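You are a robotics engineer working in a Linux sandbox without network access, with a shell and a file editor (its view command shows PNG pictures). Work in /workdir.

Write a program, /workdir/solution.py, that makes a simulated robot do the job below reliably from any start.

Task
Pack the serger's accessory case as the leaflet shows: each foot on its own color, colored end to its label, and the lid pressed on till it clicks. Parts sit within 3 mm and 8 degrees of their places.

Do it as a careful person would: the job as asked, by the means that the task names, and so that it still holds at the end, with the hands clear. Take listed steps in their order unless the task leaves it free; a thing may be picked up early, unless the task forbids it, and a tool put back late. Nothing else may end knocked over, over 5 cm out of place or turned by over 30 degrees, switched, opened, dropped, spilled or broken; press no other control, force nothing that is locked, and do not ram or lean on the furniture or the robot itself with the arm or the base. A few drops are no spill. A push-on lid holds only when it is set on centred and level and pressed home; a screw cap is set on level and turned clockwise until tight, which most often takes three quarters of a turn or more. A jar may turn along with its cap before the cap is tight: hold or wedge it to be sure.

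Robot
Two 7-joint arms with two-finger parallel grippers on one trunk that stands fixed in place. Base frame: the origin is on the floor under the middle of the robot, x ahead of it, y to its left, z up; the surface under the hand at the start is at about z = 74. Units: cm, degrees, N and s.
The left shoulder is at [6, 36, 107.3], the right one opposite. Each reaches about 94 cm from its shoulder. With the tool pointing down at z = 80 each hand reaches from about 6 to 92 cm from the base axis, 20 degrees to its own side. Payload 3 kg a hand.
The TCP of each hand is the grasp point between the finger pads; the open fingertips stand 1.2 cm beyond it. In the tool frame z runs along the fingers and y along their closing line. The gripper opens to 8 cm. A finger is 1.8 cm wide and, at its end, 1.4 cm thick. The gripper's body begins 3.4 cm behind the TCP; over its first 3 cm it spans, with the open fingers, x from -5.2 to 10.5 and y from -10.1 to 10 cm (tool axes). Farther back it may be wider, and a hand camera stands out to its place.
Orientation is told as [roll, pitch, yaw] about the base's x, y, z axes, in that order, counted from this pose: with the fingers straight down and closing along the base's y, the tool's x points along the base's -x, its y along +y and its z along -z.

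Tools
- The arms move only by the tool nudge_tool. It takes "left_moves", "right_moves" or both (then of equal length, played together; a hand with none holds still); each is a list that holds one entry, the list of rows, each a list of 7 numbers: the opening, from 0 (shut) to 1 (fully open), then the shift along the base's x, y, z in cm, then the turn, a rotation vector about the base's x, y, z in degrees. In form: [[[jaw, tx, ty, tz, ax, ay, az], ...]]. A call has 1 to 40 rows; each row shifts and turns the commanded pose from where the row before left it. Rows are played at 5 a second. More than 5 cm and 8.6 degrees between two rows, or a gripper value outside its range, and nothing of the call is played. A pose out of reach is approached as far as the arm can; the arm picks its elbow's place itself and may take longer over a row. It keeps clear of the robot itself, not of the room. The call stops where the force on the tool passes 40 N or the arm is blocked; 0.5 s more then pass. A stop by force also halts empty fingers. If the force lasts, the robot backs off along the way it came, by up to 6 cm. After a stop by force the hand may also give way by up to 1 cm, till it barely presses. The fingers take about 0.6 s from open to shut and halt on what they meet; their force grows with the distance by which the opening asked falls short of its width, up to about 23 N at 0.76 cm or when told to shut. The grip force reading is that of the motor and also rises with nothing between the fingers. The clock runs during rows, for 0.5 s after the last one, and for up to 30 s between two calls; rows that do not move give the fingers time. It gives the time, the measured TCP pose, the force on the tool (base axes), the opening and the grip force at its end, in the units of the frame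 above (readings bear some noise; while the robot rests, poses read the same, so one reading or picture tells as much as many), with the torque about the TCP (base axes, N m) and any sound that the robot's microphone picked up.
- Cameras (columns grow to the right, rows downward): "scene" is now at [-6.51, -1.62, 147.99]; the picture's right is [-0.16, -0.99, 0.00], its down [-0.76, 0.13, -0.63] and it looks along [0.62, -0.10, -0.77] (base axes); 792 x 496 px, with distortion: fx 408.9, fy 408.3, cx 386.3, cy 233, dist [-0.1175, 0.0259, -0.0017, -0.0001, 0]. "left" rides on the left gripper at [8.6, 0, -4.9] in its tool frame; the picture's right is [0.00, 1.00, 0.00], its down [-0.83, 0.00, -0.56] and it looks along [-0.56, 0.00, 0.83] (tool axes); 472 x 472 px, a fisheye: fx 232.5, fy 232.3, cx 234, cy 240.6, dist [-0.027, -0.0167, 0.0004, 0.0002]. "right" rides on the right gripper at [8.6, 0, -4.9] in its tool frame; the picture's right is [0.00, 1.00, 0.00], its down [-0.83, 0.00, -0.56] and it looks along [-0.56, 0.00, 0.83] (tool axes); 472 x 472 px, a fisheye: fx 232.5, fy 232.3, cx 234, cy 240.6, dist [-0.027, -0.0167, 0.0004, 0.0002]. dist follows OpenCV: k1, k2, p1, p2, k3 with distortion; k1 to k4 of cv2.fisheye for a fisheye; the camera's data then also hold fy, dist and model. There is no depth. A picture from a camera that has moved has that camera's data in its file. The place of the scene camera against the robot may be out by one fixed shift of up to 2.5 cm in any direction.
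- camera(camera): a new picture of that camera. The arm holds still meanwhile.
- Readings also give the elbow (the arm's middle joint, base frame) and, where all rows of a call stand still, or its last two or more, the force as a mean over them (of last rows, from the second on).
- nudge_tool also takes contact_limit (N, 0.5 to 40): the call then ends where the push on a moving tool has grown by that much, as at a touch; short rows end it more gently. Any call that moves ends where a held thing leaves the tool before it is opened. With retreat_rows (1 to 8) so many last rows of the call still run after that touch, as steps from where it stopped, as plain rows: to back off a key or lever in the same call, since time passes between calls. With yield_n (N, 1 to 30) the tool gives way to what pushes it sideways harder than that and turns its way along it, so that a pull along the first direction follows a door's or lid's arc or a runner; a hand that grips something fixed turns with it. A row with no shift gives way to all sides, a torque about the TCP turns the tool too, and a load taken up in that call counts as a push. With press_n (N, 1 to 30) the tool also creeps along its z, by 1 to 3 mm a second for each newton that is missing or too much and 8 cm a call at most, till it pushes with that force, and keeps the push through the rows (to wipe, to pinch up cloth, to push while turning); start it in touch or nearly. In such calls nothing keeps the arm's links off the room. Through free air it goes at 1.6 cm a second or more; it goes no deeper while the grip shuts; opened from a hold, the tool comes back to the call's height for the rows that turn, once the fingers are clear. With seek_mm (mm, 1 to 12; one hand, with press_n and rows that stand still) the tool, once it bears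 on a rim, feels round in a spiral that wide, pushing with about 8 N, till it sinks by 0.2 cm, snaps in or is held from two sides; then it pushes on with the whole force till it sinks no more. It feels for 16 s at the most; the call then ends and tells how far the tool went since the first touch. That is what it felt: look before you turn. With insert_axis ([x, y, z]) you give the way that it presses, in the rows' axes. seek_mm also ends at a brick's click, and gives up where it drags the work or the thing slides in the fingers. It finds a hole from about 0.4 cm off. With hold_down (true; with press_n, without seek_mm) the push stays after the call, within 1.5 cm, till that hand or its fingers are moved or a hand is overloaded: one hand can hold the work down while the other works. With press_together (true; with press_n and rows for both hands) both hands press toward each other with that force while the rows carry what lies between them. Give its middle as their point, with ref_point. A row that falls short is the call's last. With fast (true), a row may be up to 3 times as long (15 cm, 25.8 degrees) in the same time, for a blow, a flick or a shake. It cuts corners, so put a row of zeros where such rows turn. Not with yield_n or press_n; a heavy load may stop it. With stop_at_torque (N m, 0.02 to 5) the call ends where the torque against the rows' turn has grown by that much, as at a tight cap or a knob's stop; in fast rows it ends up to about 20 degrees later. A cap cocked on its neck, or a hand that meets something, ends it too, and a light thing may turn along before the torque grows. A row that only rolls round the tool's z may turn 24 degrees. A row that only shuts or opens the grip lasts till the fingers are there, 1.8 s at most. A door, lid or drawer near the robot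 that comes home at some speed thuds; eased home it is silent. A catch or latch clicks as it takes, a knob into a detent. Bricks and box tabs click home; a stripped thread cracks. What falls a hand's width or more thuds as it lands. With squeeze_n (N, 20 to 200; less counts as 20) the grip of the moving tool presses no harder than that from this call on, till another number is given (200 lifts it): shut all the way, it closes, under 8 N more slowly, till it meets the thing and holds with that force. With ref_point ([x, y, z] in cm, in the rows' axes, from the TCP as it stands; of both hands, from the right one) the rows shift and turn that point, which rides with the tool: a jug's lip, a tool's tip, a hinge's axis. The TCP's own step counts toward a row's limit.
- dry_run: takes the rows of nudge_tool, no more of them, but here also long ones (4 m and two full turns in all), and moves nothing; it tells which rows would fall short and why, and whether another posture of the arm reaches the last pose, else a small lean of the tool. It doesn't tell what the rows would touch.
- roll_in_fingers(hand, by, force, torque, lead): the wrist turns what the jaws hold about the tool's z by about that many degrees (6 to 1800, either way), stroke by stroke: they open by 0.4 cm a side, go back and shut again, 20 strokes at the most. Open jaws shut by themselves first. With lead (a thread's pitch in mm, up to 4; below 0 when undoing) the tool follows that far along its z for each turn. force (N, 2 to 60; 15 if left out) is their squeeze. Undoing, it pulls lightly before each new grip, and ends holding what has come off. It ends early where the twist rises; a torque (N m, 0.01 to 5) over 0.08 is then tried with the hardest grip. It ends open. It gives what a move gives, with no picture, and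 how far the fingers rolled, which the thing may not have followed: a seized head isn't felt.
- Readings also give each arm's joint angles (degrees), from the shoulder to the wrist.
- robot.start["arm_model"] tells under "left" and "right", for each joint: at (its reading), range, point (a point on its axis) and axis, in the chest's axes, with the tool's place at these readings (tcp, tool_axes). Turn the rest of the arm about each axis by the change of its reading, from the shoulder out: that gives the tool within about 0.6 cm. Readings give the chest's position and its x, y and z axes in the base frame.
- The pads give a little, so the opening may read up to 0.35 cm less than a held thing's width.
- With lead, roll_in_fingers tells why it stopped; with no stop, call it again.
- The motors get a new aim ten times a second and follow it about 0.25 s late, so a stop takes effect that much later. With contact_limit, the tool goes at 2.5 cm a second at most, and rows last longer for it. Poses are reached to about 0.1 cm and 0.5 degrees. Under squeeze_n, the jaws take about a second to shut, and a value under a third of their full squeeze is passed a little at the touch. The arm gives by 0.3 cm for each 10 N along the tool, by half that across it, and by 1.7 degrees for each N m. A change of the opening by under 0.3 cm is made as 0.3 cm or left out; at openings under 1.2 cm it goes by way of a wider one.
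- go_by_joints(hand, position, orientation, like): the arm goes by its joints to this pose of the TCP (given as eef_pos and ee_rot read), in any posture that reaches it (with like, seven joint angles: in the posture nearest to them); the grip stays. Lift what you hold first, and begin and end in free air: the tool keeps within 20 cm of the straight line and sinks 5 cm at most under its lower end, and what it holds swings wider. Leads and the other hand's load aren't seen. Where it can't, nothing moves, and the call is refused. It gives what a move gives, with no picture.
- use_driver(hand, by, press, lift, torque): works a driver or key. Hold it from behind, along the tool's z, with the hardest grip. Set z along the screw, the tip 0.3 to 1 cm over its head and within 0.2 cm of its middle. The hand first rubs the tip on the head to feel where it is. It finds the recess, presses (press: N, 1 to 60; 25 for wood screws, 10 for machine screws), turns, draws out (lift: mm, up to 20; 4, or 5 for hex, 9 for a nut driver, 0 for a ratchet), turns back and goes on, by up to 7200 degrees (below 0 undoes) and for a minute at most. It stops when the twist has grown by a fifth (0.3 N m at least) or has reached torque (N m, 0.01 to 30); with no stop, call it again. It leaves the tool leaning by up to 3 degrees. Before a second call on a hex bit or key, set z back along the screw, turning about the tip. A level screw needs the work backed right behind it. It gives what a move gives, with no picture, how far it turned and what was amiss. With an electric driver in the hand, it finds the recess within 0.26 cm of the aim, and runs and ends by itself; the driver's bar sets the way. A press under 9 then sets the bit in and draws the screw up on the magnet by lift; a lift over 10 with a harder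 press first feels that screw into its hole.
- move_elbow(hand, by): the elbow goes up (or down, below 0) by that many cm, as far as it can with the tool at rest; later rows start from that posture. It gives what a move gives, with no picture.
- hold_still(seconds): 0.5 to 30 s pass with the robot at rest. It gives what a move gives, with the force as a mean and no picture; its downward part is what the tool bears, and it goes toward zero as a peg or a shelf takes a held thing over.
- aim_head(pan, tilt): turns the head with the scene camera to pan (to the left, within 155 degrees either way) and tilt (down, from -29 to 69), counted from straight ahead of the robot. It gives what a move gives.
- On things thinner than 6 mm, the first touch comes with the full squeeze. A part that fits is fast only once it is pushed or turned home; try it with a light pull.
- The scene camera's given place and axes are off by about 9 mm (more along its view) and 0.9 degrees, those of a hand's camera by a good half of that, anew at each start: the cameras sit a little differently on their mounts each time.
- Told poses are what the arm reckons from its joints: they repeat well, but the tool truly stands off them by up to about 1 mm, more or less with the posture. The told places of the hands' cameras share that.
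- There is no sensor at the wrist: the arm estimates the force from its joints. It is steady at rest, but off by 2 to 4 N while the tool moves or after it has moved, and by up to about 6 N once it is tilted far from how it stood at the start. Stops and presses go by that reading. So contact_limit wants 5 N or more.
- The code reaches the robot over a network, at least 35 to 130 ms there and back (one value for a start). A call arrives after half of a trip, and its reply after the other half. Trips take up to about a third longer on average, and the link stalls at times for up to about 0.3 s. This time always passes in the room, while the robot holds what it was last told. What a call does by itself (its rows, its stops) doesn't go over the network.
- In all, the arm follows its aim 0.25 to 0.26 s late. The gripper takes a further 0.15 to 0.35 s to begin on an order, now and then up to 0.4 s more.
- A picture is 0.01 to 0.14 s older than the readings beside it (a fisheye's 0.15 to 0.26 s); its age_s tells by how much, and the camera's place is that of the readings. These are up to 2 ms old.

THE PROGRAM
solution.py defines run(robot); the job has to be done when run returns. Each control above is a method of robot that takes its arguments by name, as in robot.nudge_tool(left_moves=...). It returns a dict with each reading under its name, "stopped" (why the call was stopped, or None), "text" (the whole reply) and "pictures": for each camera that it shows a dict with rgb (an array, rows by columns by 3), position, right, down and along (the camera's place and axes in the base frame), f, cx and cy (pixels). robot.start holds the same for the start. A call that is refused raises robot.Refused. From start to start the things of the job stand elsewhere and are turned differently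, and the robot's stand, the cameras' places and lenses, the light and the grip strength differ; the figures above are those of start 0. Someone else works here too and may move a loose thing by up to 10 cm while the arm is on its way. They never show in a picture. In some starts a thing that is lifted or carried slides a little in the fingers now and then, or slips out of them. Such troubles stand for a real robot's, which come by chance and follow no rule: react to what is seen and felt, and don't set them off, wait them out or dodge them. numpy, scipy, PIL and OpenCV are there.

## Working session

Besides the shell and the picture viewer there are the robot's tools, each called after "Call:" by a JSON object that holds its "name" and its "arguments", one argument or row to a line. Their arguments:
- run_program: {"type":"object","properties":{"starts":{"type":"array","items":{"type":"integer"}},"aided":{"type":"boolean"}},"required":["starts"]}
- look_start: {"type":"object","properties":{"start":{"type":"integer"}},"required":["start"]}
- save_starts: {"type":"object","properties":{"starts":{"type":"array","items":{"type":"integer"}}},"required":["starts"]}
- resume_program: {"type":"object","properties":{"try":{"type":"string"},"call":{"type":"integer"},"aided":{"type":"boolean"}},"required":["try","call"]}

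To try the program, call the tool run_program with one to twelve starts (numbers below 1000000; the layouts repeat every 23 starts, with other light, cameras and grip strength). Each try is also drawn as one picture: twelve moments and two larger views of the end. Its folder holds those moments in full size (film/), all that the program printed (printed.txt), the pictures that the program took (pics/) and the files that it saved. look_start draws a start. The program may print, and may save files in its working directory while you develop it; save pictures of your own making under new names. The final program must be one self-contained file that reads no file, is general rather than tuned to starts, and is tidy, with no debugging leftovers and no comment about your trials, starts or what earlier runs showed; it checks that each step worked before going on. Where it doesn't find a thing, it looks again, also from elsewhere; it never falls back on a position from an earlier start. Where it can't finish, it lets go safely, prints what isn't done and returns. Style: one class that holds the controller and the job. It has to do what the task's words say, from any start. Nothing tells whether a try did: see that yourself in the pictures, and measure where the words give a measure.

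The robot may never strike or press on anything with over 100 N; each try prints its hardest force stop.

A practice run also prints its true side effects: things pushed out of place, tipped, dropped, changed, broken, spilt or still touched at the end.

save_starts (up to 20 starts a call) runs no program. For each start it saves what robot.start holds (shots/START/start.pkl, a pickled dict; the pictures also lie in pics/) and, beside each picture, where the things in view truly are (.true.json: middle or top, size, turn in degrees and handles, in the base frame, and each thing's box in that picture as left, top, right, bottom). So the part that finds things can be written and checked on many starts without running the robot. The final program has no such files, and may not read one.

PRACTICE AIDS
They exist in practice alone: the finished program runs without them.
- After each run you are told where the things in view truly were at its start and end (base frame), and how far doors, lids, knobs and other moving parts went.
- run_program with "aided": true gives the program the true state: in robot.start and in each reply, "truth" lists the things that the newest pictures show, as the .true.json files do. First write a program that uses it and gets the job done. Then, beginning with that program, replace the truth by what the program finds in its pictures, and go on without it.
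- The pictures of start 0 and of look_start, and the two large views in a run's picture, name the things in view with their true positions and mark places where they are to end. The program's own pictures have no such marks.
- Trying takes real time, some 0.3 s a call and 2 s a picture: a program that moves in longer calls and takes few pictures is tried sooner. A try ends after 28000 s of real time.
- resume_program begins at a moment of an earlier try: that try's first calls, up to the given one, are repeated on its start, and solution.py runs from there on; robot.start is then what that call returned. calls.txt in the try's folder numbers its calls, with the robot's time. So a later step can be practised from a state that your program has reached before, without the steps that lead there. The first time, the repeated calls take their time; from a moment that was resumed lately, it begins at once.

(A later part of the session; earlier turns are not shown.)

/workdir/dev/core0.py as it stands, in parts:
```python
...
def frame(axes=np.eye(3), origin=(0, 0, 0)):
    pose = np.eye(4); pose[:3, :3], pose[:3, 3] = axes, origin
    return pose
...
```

View /workdir/tmp/a.png

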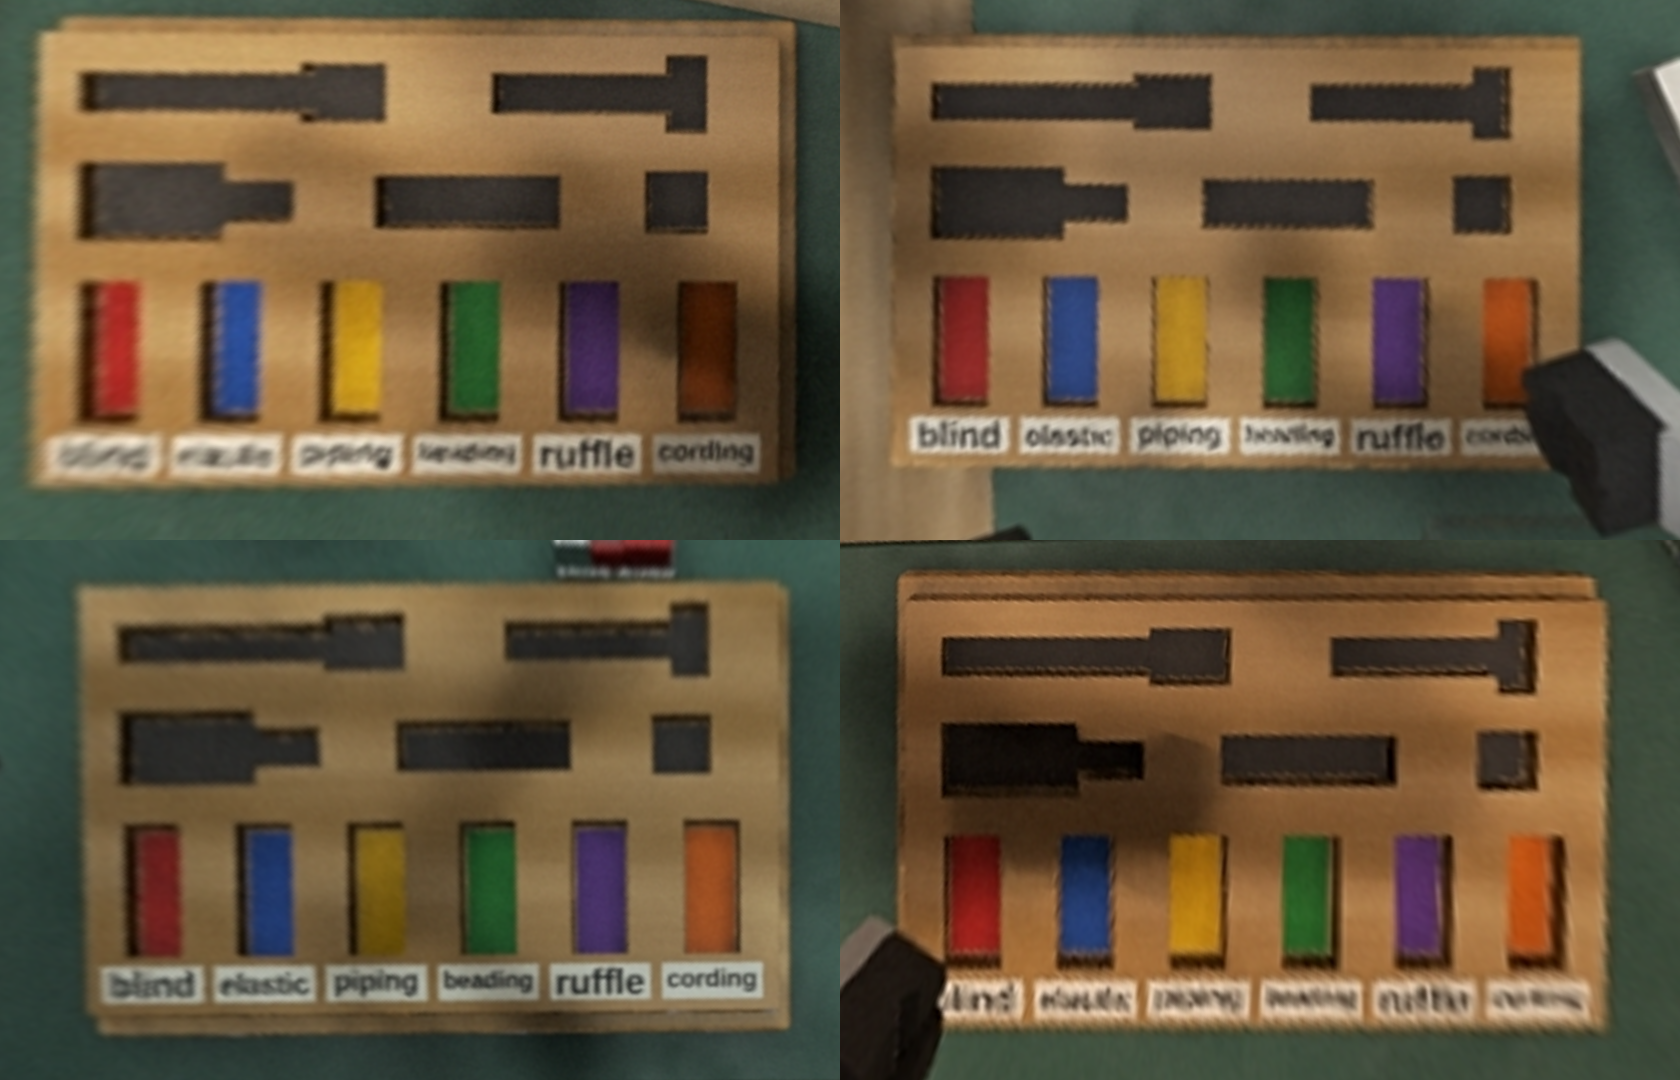

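```bash
mkdir -p /workdir/src; cd /workdir
cat > src/a_geometry.py <<'E'
"""Packs the serger's accessory case and presses its lid on.

Everything is found in the hand cameras' pictures. Lengths are in cm, angles in degrees, and a pose is a
4 x 4 matrix in the base frame.
"""
from itertools import product
from types import SimpleNamespace as Record

import cv2
import numpy as np
from numpy.linalg import inv, norm
from scipy.optimize import least_squares
from scipy.spatial import ConvexHull
from scipy.spatial.transform import Rotation

# ---------------------------------------------------------------------------------------------- geometry

X, Y, Z = np.eye(3)


def unit(vector):
    return vector / (norm(vector, axis=-1, keepdims=True) + 1e-12)


def pose_of(place=(0, 0, 0), turn=(0, 0, 0)):
    """Poses from places and rotation vectors; either may be a stack."""
    place, turn = np.broadcast_arrays(np.asarray(place, float), np.asarray(turn, float))
    pose = np.zeros(place.shape[:-1] + (4, 4))
    pose[..., :3, :3] = Rotation.from_rotvec(turn.copy(), degrees=True).as_matrix()
    pose[..., :3, 3], pose[..., 3, 3] = place, 1
    return pose


def pose_from_axes(x, y, z, place):
    return np.vstack([np.column_stack([x, y, z, place]), [0, 0, 0, 1]])


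def moved(pose, shift=(0, 0, 0), turn=(0, 0, 0)):
    """The pose, shifted and turned about its own origin, both in base axes."""
    result = pose_of(turn=turn) @ pose
    result[..., :3, 3] = pose[..., :3, 3] + shift
    return result


def change(old, new):
    """The shift and the turn that take one pose to another."""
    turn = Rotation.from_matrix(new[..., :3, :3] @ np.swapaxes(old[..., :3, :3], -1, -2))
    return new[..., :3, 3] - old[..., :3, 3], turn.as_rotvec(degrees=True)


def carry(pose, points):
    return np.asarray(points) @ np.swapaxes(pose[..., :3, :3], -1, -2) + (
        pose[:3, 3] if pose.ndim == 2 else pose[:, None, :3, 3])


def heading(vector):
    return np.degrees(np.arctan2(vector[1], vector[0]))


def angle(a, b):
    return np.degrees(np.arccos(np.clip(unit(a) @ unit(b), -1, 1)))


def box(material, xs, ys, zs):
    """A solid: its material and two rings of corners. A single number is a half width."""
    xs, ys, zs = [(-span, span) if np.isscalar(span) else span for span in (xs, ys, zs)]
    ring = [(xs[0], ys[0]), (xs[1], ys[0]), (xs[1], ys[1]), (xs[0], ys[1])]
    return material, np.array([[(x, y, z) for x, y in ring] for z in zs], float)


def cone(material, axis, centre, span, radii, sides=12):
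    turns = np.arange(sides) * 2 * np.pi / sides
    ring = np.outer(np.cos(turns), np.roll(axis, 1)) + np.outer(np.sin(turns), np.roll(axis, 2))
    return material, np.array([centre + axis * end + ring * radius for end, radius in zip(span, radii)])


def shape(*solids, spacing=0.2):
    """A model made of convex solids, with points spread along their edges."""
    planes, edges, tangents = [], [], []
    for _, rings in solids:
        planes.append(np.unique(ConvexHull(rings.reshape(-1, 3)).equations.round(5) + 0.0, axis=0))
        for a, b in zip(np.vstack([*rings, rings[0]]), np.vstack([*np.roll(rings, 1, axis=1), rings[1]])):
            count = int(norm(b - a) / spacing + 0.7)
            edges += [a + (b - a) * (i + 0.5) / count for i in range(count)]
            tangents += [unit(b - a)] * count
    single = np.unique(np.round(np.array(edges) / 0.05 + 0.013), axis=0, return_index=True)[1]
    counts = [len(faces) for faces in planes]
    corners = np.vstack([rings.reshape(-1, 3) for _, rings in solids])
    return Record(solids=solids, planes=np.vstack(planes), first=np.cumsum([0] + counts[:-1]),
                  owner=np.repeat(range(len(solids)), counts), materials=np.array([m for m, _ in solids]),
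                  edges=np.array(edges)[single], tangents=np.array(tangents)[single], corners=corners,
                  low=corners.min(0), high=corners.max(0))


def cast(model, pose, eye, rays, margin=0.0):
    """For each ray from the eye: how far it goes to the model (inf if it misses), and the face it meets."""
    normals = model.planes[:, :3] @ pose[:3, :3].T
    slope = normals @ rays.T + 1e-12
    reach = -(normals @ (eye - pose[:3, 3]) + model.planes[:, 3] - margin)[:, None] / slope
    entering = np.where(slope < 0, reach, -np.inf)
    enter = np.maximum.reduceat(entering, model.first)
    leave = np.minimum.reduceat(np.where(slope > 0, reach, np.inf), model.first)
    enter[(enter > leave) | (enter < 0)] = np.inf
    return enter.min(0), np.where(model.owner[:, None] == enter.argmin(0), entering, -np.inf).argmax(0)


def clearance(model, pose, points):
    """How far points lie outside the model, face by face (below 0 inside it)."""
    heights = carry(inv(pose), points) @ model.planes[:, :3].T + model.planes[:, 3]
    return np.maximum.reduceat(heights, model.first, axis=-1).min(-1)

E
cat > dev/vis0.py <<'E'
exec(open('/workdir/src/a_geometry.py').read())
import pickle
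def load(run): return pickle.load(open(f'/workdir/runs/{run}/log.pkl','rb'))
def save(n,im): cv2.imwrite('/workdir/tmp/'+n,np.ascontiguousarray(im[:,:,::-1]))
def grid(ims,n):
    ims=list(ims)
    while len(ims)%n: ims.append(np.zeros_like(ims[0]))
    return np.vstack([np.hstack(ims[i:i+n]) for i in range(0,len(ims),n)])
def tool_pose(r,h):
    p=np.eye(4); p[:3,:3]=Rotation.from_euler('xyz',r[h+'_ee_rot'],degrees=True).as_matrix()@np.diag([-1.,1,-1]); p[:3,3]=r[h+'_eef_pos']; return p
E
cat > tmp/v.py <<'E'
exec(open('/workdir/dev/vis0.py').read())
np.set_printoptions(precision=4,suppress=True,linewidth=150)
for run in ('009_start1','009_start6'):
  L=load(run)
  for h in ('left','right'):
    M=[]
    for tag,hh,r in L:
        if hh!=h: continue
        p=r['pictures'][h]; c=pose_from_axes(p['right'],p['down'],p['along'],p['position'])
        m=inv(tool_pose(r,h))@c; M.append(m)
    M=np.array(M); print(run,h,M.mean(0)[:3].ravel(),M.std(0)[:3].max(0),p['f'],p['fy'],p['cx'],p['cy'],p['dist'])
print({k:v for k,v in p.items() if k!='rgb'}); print({k:v for k,v in r.items() if k not in('pictures','truth','arm_model')})
E
python3 tmp/v.py
```

```text
009_start1 left [-0.0007 -0.8269 -0.5624  8.5477  1.      0.0001 -0.0014  0.0073  0.0012 -0.5624  0.8268 -4.9581] [0.0008 0.0008 0.0008 0.0406] 232.5 232.3 234.0 240.6 [-0.027  -0.0167  0.0004  0.0002]
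009_start1 right [-0.0009 -0.8274 -0.5616  8.658   1.     -0.0004 -0.0011 -0.0735  0.0007 -0.5616  0.8274 -4.8823] [0.001  0.0007 0.0008 0.0555] 232.5 232.3 234.0 240.6 [-0.027  -0.0167  0.0004  0.0002]
009_start6 left [-0.0007 -0.8273 -0.5618  8.6439  1.     -0.0014  0.0009  0.0465 -0.0015 -0.5618  0.8273 -4.9732] [0.0011 0.001  0.001  0.0463] 232.5 232.3 234.0 240.6 [-0.027  -0.0167  0.0004  0.0002]
009_start6 right [-0.0008 -0.8267 -0.5626  8.5226  1.     -0.0013  0.0006  0.057  -0.0012 -0.5626  0.8267 -4.8902] [0.0015 0.0011 0.0012 0.0932] 232.5 232.3 234.0 240.6 [-0.027  -0.0167  0.0004  0.0002]
{'position': array([ 68.99, -31.75,  90.22]), 'right': array([-0.7505,  0.6608,  0.0039]), 'down': array([0.5486, 0.6197, 0.5613]), 'along': array([ 0.3684,  0.4234, -0.8276]), 'f': 232.5, 'cx': 234.0, 'cy': 240.6, 'fy': 232.3, 'dist': array([-0.027 , -0.0167,  0.0004,  0.0002]), 'model': 'fisheye', 'age_s': 0.203}
{'stopped': None, 'text': 'taken', 'time': 162.2, 'left_eef_pos': [38.0, 37.99, 99.99], 'left_ee_rot': [0.1, 0.2, -0.2], 'left_wrist_force': [0.2, -1.7, 2.3], 'left_mean force': [-0.02, -1.53, 2.26], 'left_torque': [0.14, 0.05, -0.08], 'left_grip_width': 7.99, 'left_gripper_force': 0.0, 'left_joint angles': [-14.5, -37.1, 11.8, 163.9, 8.8, 53.1, -10.6], 'left_elbow': [-5.78, 31.19, 137.4], 'right_eef_pos': [74.59, -25.41, 85.3], 'right_ee_rot': [0.2, 0.2, 48.7], 'right_wrist_force': [1.0, 0.9, 0.1], 'right_mean force': [1.03, 0.9, -0.13], 'right_torque': [-0.04, 0.16, -0.04], 'right_grip_width': 7.99, 'right_gripper_force': 0.1, 'right_joint angles': [-12.7, 44.1, 25.9, 91.2, -23.2, 50.4, -26.8], 'right_elbow': [33.38, -38.49, 124.8], "right joints allow a turn about the tool's z of": [180.0, -200.0], 'chest position': [-0.0, -0.02, 107.29], 'chest axes': [[1.0, 0.0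, 0.0], [0.0, 1.0, 0.0], [0.0, 0.0, 1.0]], 'head pan, tilt': [-0.8, 49.4], 'taken': ''}
```

```bash
cd /workdir; cat > tmp/v.py <<'E'
exec(open('/workdir/dev/vis0.py').read())
np.set_printoptions(precision=3,suppress=True,linewidth=150)
for s in range(8):
  r=pickle.load(open(f'shots/{s}/start.pkl','rb'))
  for h in ('left','right'):
        p=r['pictures'][h]; c=pose_from_axes(p['right'],p['down'],p['along'],p['position'])
        m=inv(tool_pose(r,h))@c; print(s,h,m[:3].ravel())
L=load('009_start1')
for tag,h,r in L[5:30]:
        p=r['pictures'][h]; c=pose_from_axes(p['right'],p['down'],p['along'],p['position'])
        m=inv(tool_pose(r,h))@c; print(tag,m[:3,3],m[:3,2],m[:3,0],r[h+'_ee_rot'])
E
python3 tmp/v.py
```

```text
0 left [ 0.    -0.827 -0.563  8.519  1.     0.    -0.     0.03   0.    -0.563  0.827 -4.955]
0 right [ 0.    -0.828 -0.561  8.49   1.     0.001 -0.001 -0.07   0.002 -0.561  0.828 -4.89 ]
1 left [ 0.    -0.827 -0.562  8.54   1.     0.001 -0.001 -0.06   0.001 -0.562  0.827 -4.93 ]
1 right [-0.001 -0.827 -0.562  8.598  1.     0.    -0.002 -0.1    0.002 -0.562  0.827 -4.835]
2 left [-0.001 -0.828 -0.561  8.668  1.    -0.    -0.001 -0.038  0.    -0.561  0.828 -4.955]
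2 right [-0.001 -0.828 -0.561  8.7    1.    -0.001 -0.     0.02  -0.001 -0.561  0.828 -4.89 ]
3 left [ 0.    -0.826 -0.563  8.61   1.    -0.     0.     0.085 -0.    -0.563  0.826 -4.99 ]
3 right [ 0.    -0.827 -0.563  8.522  1.     0.    -0.     0.068  0.    -0.563  0.827 -4.855]
4 left [-0.    -0.827 -0.562  8.55   1.     0.001 -0.002  0.035  0.002 -0.562  0.827 -4.99 ]
4 right [ 0.    -0.827 -0.562  8.51   1.     0.001 -0.001 -0.08   0.001 -0.562  0.827 -4.89 ]
5 left [ 0.001 -0.826 -0.563  8.5    1.     0.002 -0.001  0.05   0.002 -0.563  0.826 -4.96 ]
5 right [ 0.001 -0.826 -0.563  8.46   1.     0.002 -0.001 -0.09   0.002 -0.563  0.826 -4.87 ]
6 left [ 0.    -0.827 -0.562  8.64   1.    -0.001  0.002  0.08  -0.003 -0.562  0.827 -4.96 ]
6 right [-0.001 -0.827 -0.562  8.479  1.    -0.002  0.001  0.11  -0.002 -0.562  0.827 -4.875]
7 left [ 0.001 -0.827 -0.562  8.531  1.    -0.     0.001 -0.004 -0.001 -0.562  0.827 -4.945]
7 right [-0.    -0.826 -0.563  8.499  1.    -0.001  0.001 -0.064 -0.001 -0.563  0.826 -4.875]
case [ 8.532 -0.077 -4.975] [-0.561 -0.001  0.828] [-0.     1.     0.001] [-0.1, -0.3, 29.7]
case [ 8.533  0.056 -4.928] [-0.563 -0.001  0.827] [-0.     1.     0.001] [25.0, 0.0, -20.2]
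case [ 8.553 -0.018 -4.949] [-0.563 -0.002  0.827] [-0.     1.     0.002] [-21.7, -0.1, -20.3]
case [ 8.598  0.038 -4.948] [-0.563 -0.001  0.827] [-0.     1.     0.001] [-0.2, 22.3, -80.3]
case [ 8.614  0.044 -4.975] [-0.564 -0.     0.826] [-0.  1. -0.] [0.1, -18.0, -120.1]
case [ 8.647  0.027 -4.961] [-0.562  0.002  0.827] [ 0.     1.    -0.002] [-0.3, -0.4, 170.0]
case [ 8.541 -0.006 -4.975] [-0.563 -0.001  0.826] [-0.     1.     0.001] [0.1, -0.1, -40.4]
survey [ 8.51  -0.019 -4.96 ] [-0.562 -0.001  0.827] [-0.001  1.     0.001] [-0.1, 0.0, 0.0]
survey [ 8.529 -0.019 -4.985] [-0.562 -0.002  0.827] [-0.002  1.     0.002] [-0.1, 0.1, 0.0]
survey [ 8.537 -0.034 -4.98 ] [-0.563 -0.     0.827] [-0.  1.  0.] [-0.1, 0.2, -0.1]
survey [ 8.529 -0.034 -4.945] [-0.562 -0.001  0.827] [-0.     1.     0.001] [0.3, 0.1, 0.0]
needle case [ 8.535 -0.    -4.94 ] [-0.563 -0.003  0.827] [-0.001  1.     0.002] [0.1, -0.2, -1.4]
needle case [ 8.56   0.063 -4.96 ] [-0.563 -0.002  0.826] [-0.001  1.     0.002] [-0.1, 0.0, -66.7]
cording foot [ 8.555  0.003 -4.965] [-0.561 -0.002  0.828] [-0.001  1.     0.002] [-0.1, 0.1, -5.9]
cording foot [ 8.532  0.082 -4.945] [-0.563 -0.002  0.827] [-0.001  1.     0.001] [0.1, -0.1, -70.8]
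ruffle foot [ 8.547  0.013 -4.96 ] [-0.562 -0.001  0.827] [-0.     1.     0.002] [0.0, 0.0, -9.0]
ruffle foot [ 8.564  0.049 -4.96 ] [-0.563 -0.001  0.826] [-0.     1.     0.001] [0.2, 0.2, -73.9]
piping foot [ 8.503 -0.035 -4.94 ] [-0.562 -0.002  0.827] [-0.001  1.     0.002] [-0.3, 0.0, 5.0]
piping foot [ 8.546  0.045 -4.955] [-0.563 -0.002  0.826] [-0.001  1.     0.002] [0.2, -0.1, -60.1]
blind hem foot [ 8.528 -0.011 -4.945] [-0.562 -0.001  0.827] [-0.001  1.     0.001] [-0.2, 0.1, -11.4]
blind hem foot [ 8.571  0.06  -4.985] [-0.564 -0.002  0.826] [-0.002  1.     0.001] [0.0, -0.1, -76.6]
oil bottle [ 8.556 -0.047 -4.975] [-0.562 -0.002  0.827] [-0.001  1.     0.001] [0.1, 0.1, 5.0]
oil bottle [ 8.547  0.039 -4.96 ] [-0.563 -0.001  0.826] [-0.     1.     0.001] [0.1, 0.0, -59.9]
thimble [ 8.541 -0.048 -4.95 ] [-0.562 -0.001  0.827] [-0.     1.     0.001] [0.1, 0.0, 11.1]
thimble [ 8.519  0.03  -4.95 ] [-0.562 -0.001  0.827] [-0.     1.     0.001] [-0.2, -0.2, -53.5]
```

```bash
cd /workdir; cat > tmp/v.py <<'E'
exec(open('/workdir/dev/vis0.py').read())
np.set_printoptions(precision=3,suppress=True,linewidth=150)
for run in ('009_start1','009_start6','009_start4','009_start20','009_start12','006_start0'):
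  L=load(run)
  for h in ('left','right'):
    A=[];b=[]
    for tag,hh,r in L:
        if hh!=h: continue
        p=r['pictures'][h]; T=tool_pose(r,h)
        A.append(np.c_[T[:3,:3],np.eye(3)]); b.append(p['position']-T[:3,3])
    if len(A)<5: continue
    A=np.vstack(A); b=np.concatenate(b); x=np.linalg.lstsq(A,b,rcond=None)[0]; print(run,h,x,(A@x-b).reshape(-1,3).std(0))
E
python3 tmp/v.py
```

```text
009_start1 left [ 8.597 -0.001 -4.88   0.063 -0.018  0.078] [0.017 0.016 0.012]
009_start1 right [ 8.636 -0.015 -4.881  0.015 -0.102 -0.013] [0.011 0.015 0.013]
009_start6 left [ 8.604 -0.001 -4.878 -0.028  0.077  0.096] [0.013 0.015 0.014]
009_start6 right [ 8.598  0.005 -4.884  0.085  0.12   0.003] [0.018 0.017 0.017]
009_start4 left [ 8.599 -0.003 -4.875  0.074  0.026  0.097] [0.016 0.016 0.02 ]
009_start4 right [ 8.59  -0.003 -4.879  0.094 -0.103  0.013] [0.017 0.018 0.015]
009_start20 left [ 8.596 -0.007 -4.917 -0.094  0.007  0.064] [0.016 0.011 0.015]
009_start20 right [ 8.6    0.01  -4.926 -0.073  0.136 -0.034] [0.016 0.015 0.016]
009_start12 left [ 8.599  0.002 -4.887  0.018  0.087  0.092] [0.017 0.017 0.015]
009_start12 right [ 8.604 -0.001 -4.878  0.156  0.044  0.013] [0.014 0.01  0.012]
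006_start0 left [ 8.602 -0.005 -4.977  0.066  0.02  -0.014] [0.02  0.02  0.017]
006_start0 right [ 8.595 -0.004 -4.878  0.081 -0.09   0.012] [0.023 0.022 0.015]
```

```bash
cd /workdir
cat > src/b_models.py <<'E'
# ------------------------------------------------------------------------------------------------ models

TABLE_TOP = 74.0
MAT = shape(box('mat', 15, 38, (0, 0.9)), spacing=1.0)
POCKET_FLOOR = 1.5
FOOT_COLOURS = ['red', 'blue', 'yellow', 'green', 'purple', 'orange']
FOOT_PLACES = dict(zip(FOOT_COLOURS, np.linspace(-9.5, 9.5, 6)))
RECESSES = [((-10.6, -5.8), (0.6, 3.15)), ((-5.8, -3.6), (1.15, 2.45)), ((-1.15, 4.9), (0.95, 2.7)),
            ((7.5, 9.65), (0.8, 2.85)), ((-10.6, -3.5), (4.65, 6.0)), ((-3.5, -0.75), (4.3, 6.3)),
            ((2.55, 8.1), (4.6, 6.0)), ((8.1, 9.6), (4.0, 6.6))]
CASE = shape(box('wood', 12.4, 7.8, (0, 1.2)), box('wood', 11.8, 7.2, (1.2, 1.99)),
             *[box('felt', xs, ys, (1.99, 2)) for xs, ys in RECESSES],
             *[box(colour, (x - 1, x + 1), (-5.3, -0.7), (1.99, 2)) for colour, x in FOOT_PLACES.items()],
             *[box('label', (x - 1.7, x + 1.7), (-6.75, -5.5), (1.99, 2)) for x in FOOT_PLACES.values()], spacing=0.4)

E
cat > src/c_vision.py <<'E'
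# ------------------------------------------------------------------------------------------------ vision

MOUNT = pose_from_axes(Y, unit(np.array([-0.827, 0, -0.562])), unit(np.array([-0.562, 0, 0.827])), (8.6, 0, -4.88))


def view_of(picture, mount):
    """A hand camera's picture with the tool's pose at that moment and the calibrated camera pose."""
    axes = Rotation.from_matrix(np.column_stack([picture['right'], picture['down'], picture['along']])).as_matrix()
    tool = pose_from_axes(*axes.T, picture['position']) @ inv(MOUNT)
    tone = np.sqrt(cv2.GaussianBlur(picture['rgb'].astype(np.float32), (0, 0), 0.6) + 4)
    return Record(rgb=picture['rgb'], tone=tone, tool=tool, camera=tool @ mount, screens=[],
                  focus=np.array([picture['f'], picture['fy']]), centre=np.array([picture['cx'], picture['cy']]),
                  lens=np.r_[np.asarray(picture['dist'])[::-1], 1])


def project(view, points, camera=None):
    local = carry(inv(view.camera if camera is None else camera), points)
    off_axis = np.hypot(local[..., 0], local[..., 1]) + 1e-9
    bend = np.minimum(np.arctan2(off_axis, local[..., 2]), 1.4)
    return local[..., :2] * (bend * np.polyval(view.lens, bend * bend) / off_axis)[..., None] * view.focus + view.centre


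def rays_of(view, pixels):
    flat = (pixels - view.centre) / view.focus
    bend = radius = norm(flat, axis=-1, keepdims=True) + 1e-9
    for _ in range(5):
        bend = radius / np.polyval(view.lens, bend * bend)
    return np.concatenate([flat * np.sin(bend) / radius, np.cos(bend)], -1) @ view.camera[:3, :3].T


def sample(image, pixels):
    """The image's values at an array of pixel places."""
    rows = np.asarray(pixels, np.float32).reshape(-1, pixels.shape[-2], 2)
    values = cv2.remap(image, rows, None, cv2.INTER_LINEAR)
    return values.reshape(pixels.shape[:-1] + image.shape[2:])


def in_sight(view, points):
    """Which points lie inside the picture and are hidden by none of the view's screens."""
    pixels, eye = project(view, points), view.camera[:3, 3]
    seen = (norm(pixels - view.centre, axis=-1) < 222) & (pixels[:, 1] < 375)
    for model, pose in view.screens:
        seen &= cast(model, pose, eye, unit(points - eye), 0.15)[0] > norm(points - eye, axis=-1)
    return seen


def find_edges(model, pose, view, reach):
    """Model points on visible edges, each with the edge's normal in the picture and where it was found."""
    eye, points = view.camera[:3, 3], carry(pose, model.edges)
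    pixels = project(view, points)
    normals = unit(project(view, carry(pose, model.edges + 0.01 * model.tangents)) - pixels)[:, ::-1] * (1, -1)
    (depth_a, face_a), (depth_b, face_b) = [cast(model, pose, eye, rays_of(view, pixels + side * normals))
                                            for side in (-0.6, 0.6)]
    depth_a, depth_b = np.minimum(depth_a, 1e3), np.minimum(depth_b, 1e3)
    outline = abs(depth_a - depth_b) > 0.6
    seam = model.materials[model.owner[face_a]] != model.materials[model.owner[face_b]]
    crease = (model.planes[face_a, :3] * model.planes[face_b, :3]).sum(1) < 0.7
    on_surface = abs(np.minimum(depth_a, depth_b) - norm(points - eye, axis=1)) < 0.25
    keep = np.flatnonzero(on_surface & (outline | seam | crease) & in_sight(view, points))
    steps = np.arange(-reach - 1.5, reach + 1.6, 0.5)
    lines = pixels[keep, None] + normals[keep, None] * steps[:, None]
    if not len(keep):
        return Record(points=points[:0], normals=normals[:0], found=pixels[:0], weights=np.zeros(0))
    profile = sample(view.tone, lines)
    slope = norm(profile[:, 2:] - profile[:, :-2], axis=-1)
    before, middle, after = slope[:, :-2], slope[:, 1:-1], slope[:, 2:]
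    peaks = np.where((middle >= before) & (middle > after), middle, 0)
    best = (peaks * np.exp(-(steps[2:-2] / reach) ** 2)).argmax(1)
    before, peak, after = [values[np.arange(len(keep)), best] for values in (before, peaks, after)]
    offset = steps[2:-2][best] + 0.25 * np.clip((after - before) / (2 * peak - before - after + 1e-9), -1, 1)
    return Record(points=model.edges[keep], normals=normals[keep], found=pixels[keep] + normals[keep] * offset[:, None],
                  weights=np.clip(peak / 1.0, 0, 1) * np.where((outline | seam)[keep], 1, 0.6))


def edge_gaps(edges, pose, view, camera=None):
    return ((project(view, carry(pose, edges.points), camera) - edges.found) * edges.normals).sum(1)


def edge_costs(edges, pose, view, reach, camera=None):
    """Residuals that stop growing where an edge was mistaken."""
    gaps = edge_gaps(edges, pose, view, camera) * 4 / reach
    return edges.weights * np.sign(gaps) * np.sqrt(np.log1p(gaps ** 2)) * reach / 4


def calibrate(views, mount, case, reaches=(12, 9, 6, 4, 3, 2, 2)):
    """Fits the camera's place on the hand and the case's place on the mat to several views of the case."""
    def varied(step):
        return mount @ pose_of(step[:3], step[3:6]), moved(case, (*step[6:8], 0), Z * step[8])

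    def costs(step):
        new_mount, new_case = varied(step)
        return np.concatenate([edge_costs(edges, new_case, view, reach, view.tool @ new_mount)
                               for edges, view in zip(found, views)])

    for reach in reaches:
        found = [find_edges(CASE, case, view, reach) for view in views]
        mount, case = varied(least_squares(costs, np.zeros(9), max_nfev=8).x)
        for view in views:
            view.camera = view.tool @ mount
    return mount, case

E
cat > dev/vis0.py <<'E'
import glob,pickle,time,sys
for _f in sorted(glob.glob('/workdir/src/[a-d]_*.py')): exec(compile(open(_f).read(),_f,'exec'))
np.set_printoptions(precision=3,suppress=True,linewidth=170)
def load(run): return pickle.load(open(f'/workdir/runs/{run}/log.pkl','rb'))
def save(n,im): cv2.imwrite('/workdir/tmp/'+n,np.ascontiguousarray(im[:,:,::-1]))
def grid(ims,n):
    ims=list(ims)
    while len(ims)%n: ims.append(np.zeros_like(ims[0]))
    return np.vstack([np.hstack(ims[i:i+n]) for i in range(0,len(ims),n)])
def tool_pose(r,h):
    p=np.eye(4); p[:3,:3]=Rotation.from_euler('xyz',r[h+'_ee_rot'],degrees=True).as_matrix()@np.diag([-1.,1,-1]); p[:3,3]=r[h+'_eef_pos']; return p
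def truth_pose(t): return pose_of([*t['centre'][:2],t['foot_top_z'][0]],[0,0,t['yaw']])
def truths(L):
    T={}
    for l in L:
        for t in l[2]['truth']: T.setdefault(t['name'],t)
    return T
def crop(view,centre,half,size,model=None,pose=None,found=False,gain=1):
    """magnified picture around a point with the model's visible edges"""
    c=project(view,np.array([centre]))[0]; k=size/(2*half)
    A=np.array([[k,0,size/2-k*c[0]],[0,k,size/2-k*c[1]]]); im=cv2.warpAffine(view.rgb,A,(size,size),flags=cv2.INTER_CUBIC)
    im=np.clip(im*float(gain),0,255).astype(np.uint8)
    if model is not None:
        e=find_edges(model,pose,view,2)
        for p,f in zip(project(view,carry(pose,e.points)),e.found):
            cv2.circle(im,tuple(np.round((A@[*p,1])*8).astype(int)),8,(0,255,255),-1,cv2.LINE_AA,3)
            if found: cv2.circle(im,tuple(np.round((A@[*f,1])*8).astype(int)),6,(255,0,255),-1,cv2.LINE_AA,3)
    return im
RUNS=['009_start%d'%s for s in (1,2,4,6,8,9,12,16,20,22)]
E
cat > tmp/v.py <<'E'
exec(open('/workdir/dev/vis0.py').read())
C={}
for run in RUNS:
  L=load(run); T=truths(L); case0=truth_pose(T['accessory case'])
  for h in ('left','right'):
    V=[view_of(r['pictures'][h],MOUNT) for tag,hh,r in L if hh==h and tag=='case']
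    t=time.time(); m,c=calibrate(V,MOUNT,case0,(16,12,9,9,6,6,4,3,2,2))
    g=[edge_gaps(find_edges(CASE,c,v,3),c,v) for v in V]
    print(run,h,np.r_[change(MOUNT,m)],np.r_[change(case0,c)][[0,1,5]],np.array([np.median(abs(x)) for x in g]),round(time.time()-t,1))
    C[run,h]=(m,c)
pickle.dump(C,open('tmp/calib.pkl','wb'))
E
python3 tmp/v.py
```

```text
009_start1 left [-0.901  0.148  0.39  -0.253  0.668 -0.714] [ 0.136 -0.063  0.26 ] [0.472 0.515 0.474 0.665 0.455 0.493 0.502] 2.4
009_start1 right [-0.897 -0.139  0.06   0.352 -0.065  0.046] [ 0.046 -0.2   -0.278] [0.505 0.452 0.619 0.488 0.629 0.501 0.467] 2.1
009_start2 left [ 0.359  0.354 -1.234 -0.024  0.164 -0.286] [-0.237 -0.147 -0.678] [0.436 0.483 0.417 0.499 0.544 0.568 0.469] 2.0
009_start2 right [ 0.153  0.45  -0.553  0.445  0.224  0.294] [-0.221  0.099 -0.475] [0.485 0.481 0.443 0.6   0.608 0.61  0.481] 2.5
009_start4 left [ 0.228 -0.075  0.106 -0.694  0.126  0.195] [-0.021  0.011  0.324] [0.418 0.45  0.415 0.402 0.532 0.426 0.424] 2.1
009_start4 right [ 0.147  0.468 -0.185 -0.504 -0.085 -0.219] [ 0.023 -0.08   0.598] [0.411 0.397 0.385 0.537 0.491 0.444 0.423] 2.2
009_start6 left [-0.083  0.636 -0.879  0.295  0.137 -0.642] [-0.009  0.114  0.464] [0.426 0.535 0.444 0.491 0.532 0.529 0.403] 2.2
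009_start6 right [ 0.744  0.142  0.013  0.14  -0.542  0.743] [0.072 0.025 0.226] [0.383 0.525 0.434 0.494 0.522 0.633 0.441] 2.1
009_start8 left [ 0.117 -0.478 -0.512  0.058  0.205 -0.567] [-0.035  0.038  0.111] [0.453 0.441 0.408 0.533 0.586 0.483 0.433] 2.1
009_start8 right [-0.688  0.29   0.84  -0.039  0.101  0.338] [ 0.02   0.012 -0.147] [0.46  0.491 0.468 0.608 0.581 0.544 0.534] 2.1
009_start9 left [ 1.145  0.077 -0.707 -0.622  0.329 -0.295] [ 0.006 -0.067  0.117] [0.52  0.542 0.507 0.607 0.611 0.603 0.533] 2.1
009_start9 right [-0.259  0.505  0.37  -0.145 -0.189 -0.659] [-0.097 -0.114  0.075] [0.432 0.467 0.43  0.518 0.486 0.467 0.448] 2.3
009_start12 left [ 0.269  0.255 -0.084  0.032 -0.034 -0.125] [0.076 0.09  0.084] [0.443 0.509 0.444 0.508 0.515 0.485 0.429] 2.3
009_start12 right [0.351 0.308 0.26  0.104 0.313 0.739] [0.107 0.14  0.35 ] [0.423 0.471 0.446 0.447 0.486 0.442 0.496] 2.0
009_start16 left [ 0.439 -0.099 -1.346 -0.484 -0.393 -0.317] [ 0.037  0.142 -0.241] [0.402 0.489 0.4   0.518 0.474 0.454 0.414] 2.1
009_start16 right [-0.365 -0.023  0.31  -0.159 -0.02  -0.184] [0.113 0.004 0.058] [0.402 0.416 0.421 0.519 0.593 0.484 0.422] 2.0
009_start20 left [ 0.081  0.516 -0.416 -0.578  0.632  0.513] [-0.119  0.029 -0.093] [0.444 0.437 0.443 0.497 0.608 0.522 0.424] 2.1
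009_start20 right [ 0.035  0.748  0.44  -0.234  0.246  0.013] [-0.085  0.132  0.272] [0.417 0.479 0.407 0.561 0.482 0.475 0.444] 1.9
009_start22 left [-0.147 -0.056  0.783 -0.143 -0.08  -0.374] [-0.042 -0.103  0.139] [0.458 0.509 0.494 0.578 0.673 0.552 0.478] 2.1
009_start22 right [ 0.64  -0.064 -0.722  0.16   0.205 -0.924] [-0.138 -0.006  0.621] [0.427 0.437 0.464 0.58  0.533 0.506 0.454] 2.1
```

```bash
cd /workdir; python3 - <<'E'
s=open('src/c_vision.py').read()
s=s.replace("tone = np.sqrt(cv2.GaussianBlur(picture['rgb'].astype(np.float32), (0, 0), 0.6) + 4)","tone = cv2.GaussianBlur(picture['rgb'].astype(np.float32), (0, 0), 0.6)")
s=s.replace("weights=np.clip(peak / 1.0, 0, 1) *","weights=np.minimum(peak / np.sqrt(profile.mean((1, 2)) + 10) / 2, 1) *")
s+='''
def fit(model, pose, views, spread, anchor=None, reaches=(5, 4, 3, 2, 2)):
    """Fits a pose to edges. It is held near the anchor by a spread for each of the anchor's own six axes."""
    anchor = pose if anchor is None else anchor

    def costs(step):
        trial = anchor @ pose_of(step[:3], step[3:])
        return np.concatenate([step / spread] + [edge_costs(edges, trial, view, reach)
                                                 for edges, view in zip(found, views)])

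    for reach in reaches:
        found = [find_edges(model, pose, view, reach) for view in views]
        step = least_squares(costs, np.r_[change(np.eye(4), inv(anchor) @ pose)], x_scale=spread, max_nfev=8).x
        pose = anchor @ pose_of(step[:3], step[3:])
    return pose

'''
open('src/c_vision.py','w').write(s)
E
cat >> dev/vis0.py <<'E'
def bounds_report(model,obs,reach=2.5,quiet=False):
    """obs: list of (pose,view). robust shift of each box bound"""
    E=[(find_edges(model,p,v,reach),p,v) for p,v in obs]; out={}
    for i,(mat,rings) in enumerate(model.solids):
        lo,hi=rings.reshape(-1,3).min(0),rings.reshape(-1,3).max(0); line=[]
        for ax in range(3):
            for val in (lo[ax],hi[ax]):
                G=[];S=[];W=[]
                for e,p,v in E:
                    if not len(e.points): continue
                    sel=(abs(e.points[:,ax]-val)<.015)&(e.points>lo-.02).all(1)&(e.points<hi+.02).all(1)
                    if not sel.any(): continue
                    g=edge_gaps(e,p,v); s=(edge_gaps(e,p@pose_of(np.eye(3)[ax]*.01),v)-g)/.01
                    G+=list(g[sel]);S+=list(s[sel]);W+=list(e.weights[sel])
                G,S,W=map(np.array,(G,S,W))
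                if len(G)<10 or (W*S*S).sum()<300: line.append('%6.2f (  --- )'%val); continue
                d=0
                for _ in range(20):
                    w=W*W/(1+((G+S*d)/.5)**2); d=-(w*S*G).sum()/(w*S*S).sum()
                line.append('%6.2f (%6.2f)'%(val,val+d)); out[i,ax,val]=val+d
        if not quiet: print('%-7s'%mat,' '.join(line))
    return out
E
cat > dev/cal.py <<'E'
exec(open('/workdir/dev/vis0.py').read())
C=pickle.load(open('tmp/calib.pkl','rb')); obs=[]
for run in RUNS:
  L=load(run)
  for h in ('left','right'):
    m,c=C[run,h]
    V=[view_of(r['pictures'][h],m) for tag,hh,r in L if hh==h and tag=='case']
    m,c=calibrate(V,m,c,(3,2,2)); C[run,h]=(m,c)
    P=[fit(CASE,c,[v],np.array([1,1,1,1,1,1.]),reaches=(3,2)) for v in V]
    g=[edge_gaps(find_edges(CASE,p,v,3),p,v) for p,v in zip(P,V)]
    print(run,h,np.r_[change(MOUNT,m)],np.array([np.r_[change(c,p)] for p in P]).std(0),np.median(abs(np.concatenate(g))).round(3))
    obs+=list(zip(P,V))
pickle.dump(C,open('tmp/calib.pkl','wb'))
bounds_report(CASE,obs)
E
python3 dev/cal.py
```

```text
009_start1 left [-0.896  0.167  0.394 -0.243  0.658 -0.626] [0. 0. 0. 0. 0. 0.] 0.435
009_start1 right [-0.899 -0.168  0.065  0.317 -0.061 -0.047] [0. 0. 0. 0. 0. 0.] 0.437
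009_start2 left [ 0.375  0.384 -1.227 -0.002  0.124 -0.192] [0. 0. 0. 0. 0. 0.] 0.419
009_start2 right [ 0.185  0.439 -0.539  0.469  0.136  0.201] [0. 0. 0. 0. 0. 0.] 0.425
009_start4 left [ 0.24  -0.072  0.107 -0.697  0.096  0.2  ] [0. 0. 0. 0. 0. 0.] 0.369
009_start4 right [ 0.155  0.465 -0.181 -0.499 -0.108 -0.237] [0. 0. 0. 0. 0. 0.] 0.38
009_start6 left [-0.071  0.622 -0.871  0.245  0.102 -0.622] [0. 0. 0. 0. 0. 0.] 0.415
009_start6 right [ 0.749  0.124  0.008  0.114 -0.555  0.682] [0. 0. 0. 0. 0. 0.] 0.423
009_start8 left [ 0.133 -0.449 -0.505  0.078  0.158 -0.472] [0. 0. 0. 0. 0. 0.] 0.401
009_start8 right [-0.663  0.287  0.845 -0.017  0.026  0.291] [0. 0. 0. 0. 0. 0.] 0.425
009_start9 left [ 1.167  0.093 -0.7   -0.622  0.264 -0.232] [0. 0. 0. 0. 0. 0.] 0.44
009_start9 right [-0.252  0.476  0.37  -0.153 -0.202 -0.788] [0. 0. 0. 0. 0. 0.] 0.394
009_start12 left [ 0.265  0.286 -0.086  0.036 -0.014  0.006] [0. 0. 0. 0. 0. 0.] 0.436
009_start12 right [0.35  0.292 0.259 0.121 0.327 0.641] [0. 0. 0. 0. 0. 0.] 0.393
009_start16 left [ 0.444 -0.051 -1.35  -0.493 -0.397 -0.08 ] [0. 0. 0. 0. 0. 0.] 0.392
009_start16 right [-0.352 -0.009  0.314 -0.168 -0.062 -0.095] [0. 0. 0. 0. 0. 0.] 0.396
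009_start20 left [ 0.094  0.503 -0.408 -0.552  0.595  0.39 ] [0. 0. 0. 0. 0. 0.] 0.415
009_start20 right [ 0.049  0.722  0.441 -0.244  0.215 -0.096] [0. 0. 0. 0. 0. 0.] 0.398
009_start22 left [-0.134 -0.068  0.784 -0.155 -0.118 -0.423] [0. 0. 0. 0. 0. 0.] 0.447
009_start22 right [ 0.668 -0.038 -0.697  0.175  0.113 -0.822] [0. 0. 0. 0. 0. 0.] 0.415
wood    -12.40 (-12.34)  12.40 ( 12.35)  -7.80 ( -7.76)   7.80 (  7.78)   0.00 (  0.44)   1.20 (  1.07)
wood    -11.80 (-11.81)  11.80 ( 11.83)  -7.20 ( -7.16)   7.20 (  7.23)   1.20 (  1.29)   1.99 (  2.00)
felt    -10.60 (-10.55)  -5.80 ( -5.94)   0.60 (  0.58)   3.15 (  3.10)   1.99 (  1.96)   2.00 (  1.97)
felt     -5.80 ( -5.92)  -3.60 ( -3.74)   1.15 (  1.19)   2.45 (  2.49)   1.99 (  2.02)   2.00 (  2.03)
felt     -1.15 ( -1.14)   4.90 (  4.76)   0.95 (  0.98)   2.70 (  2.68)   1.99 (  1.98)   2.00 (  1.99)
felt      7.50 (  7.51)   9.65 (  9.52)   0.80 (  0.82)   2.85 (  2.83)   1.99 (  1.97)   2.00 (  1.98)
felt    -10.60 (-10.55)  -3.50 (  --- )   4.65 (  4.69)   6.00 (  5.99)   1.99 (  1.99)   2.00 (  2.00)
felt     -3.50 ( -3.54)  -0.75 ( -0.83)   4.30 (  4.38)   6.30 (  6.28)   1.99 (  2.01)   2.00 (  2.02)
felt      2.55 (  2.57)   8.10 (  --- )   4.60 (  4.67)   6.00 (  5.98)   1.99 (  2.00)   2.00 (  2.01)
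felt      8.10 (  8.17)   9.60 (  9.48)   4.00 (  4.07)   6.60 (  6.58)   1.99 (  1.94)   2.00 (  1.95)
red     -10.50 (-10.48)  -8.50 ( -8.55)  -5.30 ( -5.24)  -0.70 ( -0.70)   1.99 (  1.99)   2.00 (  2.00)
blue     -6.70 ( -6.65)  -4.70 ( -4.74)  -5.30 ( -5.23)  -0.70 ( -0.71)   1.99 (  1.99)   2.00 (  2.00)
yellow   -2.90 ( -2.87)  -0.90 ( -0.92)  -5.30 ( -5.27)  -0.70 ( -0.70)   1.99 (  1.96)   2.00 (  1.97)
green     0.90 (  0.94)   2.90 (  2.87)  -5.30 ( -5.24)  -0.70 ( -0.71)   1.99 (  1.99)   2.00 (  2.00)
purple    4.70 (  4.75)   6.70 (  6.67)  -5.30 ( -5.24)  -0.70 ( -0.72)   1.99 (  1.99)   2.00 (  2.00)
orange    8.50 (  8.55)  10.50 ( 10.48)  -5.30 ( -5.26)  -0.70 ( -0.71)   1.99 (  1.99)   2.00 (  2.00)
label   -11.20 (-11.25)  -7.80 ( -7.80)  -6.75 ( -6.79)  -5.50 ( -5.53)   1.99 (  2.05)   2.00 (  2.06)
label    -7.40 ( -7.43)  -4.00 ( -3.99)  -6.75 ( -6.79)  -5.50 ( -5.55)   1.99 (  2.05)   2.00 (  2.06)
label    -3.60 ( -3.62)  -0.20 ( -0.18)  -6.75 ( -6.79)  -5.50 ( -5.55)   1.99 (  2.04)   2.00 (  2.05)
label     0.20 (  0.18)   3.60 (  3.63)  -6.75 ( -6.79)  -5.50 ( -5.55)   1.99 (  2.05)   2.00 (  2.06)
label     4.00 (  3.98)   7.40 (  7.43)  -6.75 ( -6.80)  -5.50 ( -5.55)   1.99 (  2.02)   2.00 (  2.03)
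label     7.80 (  7.80)  11.20 ( 11.24)  -6.75 ( -6.79)  -5.50 ( -5.55)   1.99 (  2.05)   2.00 (  2.06)
```

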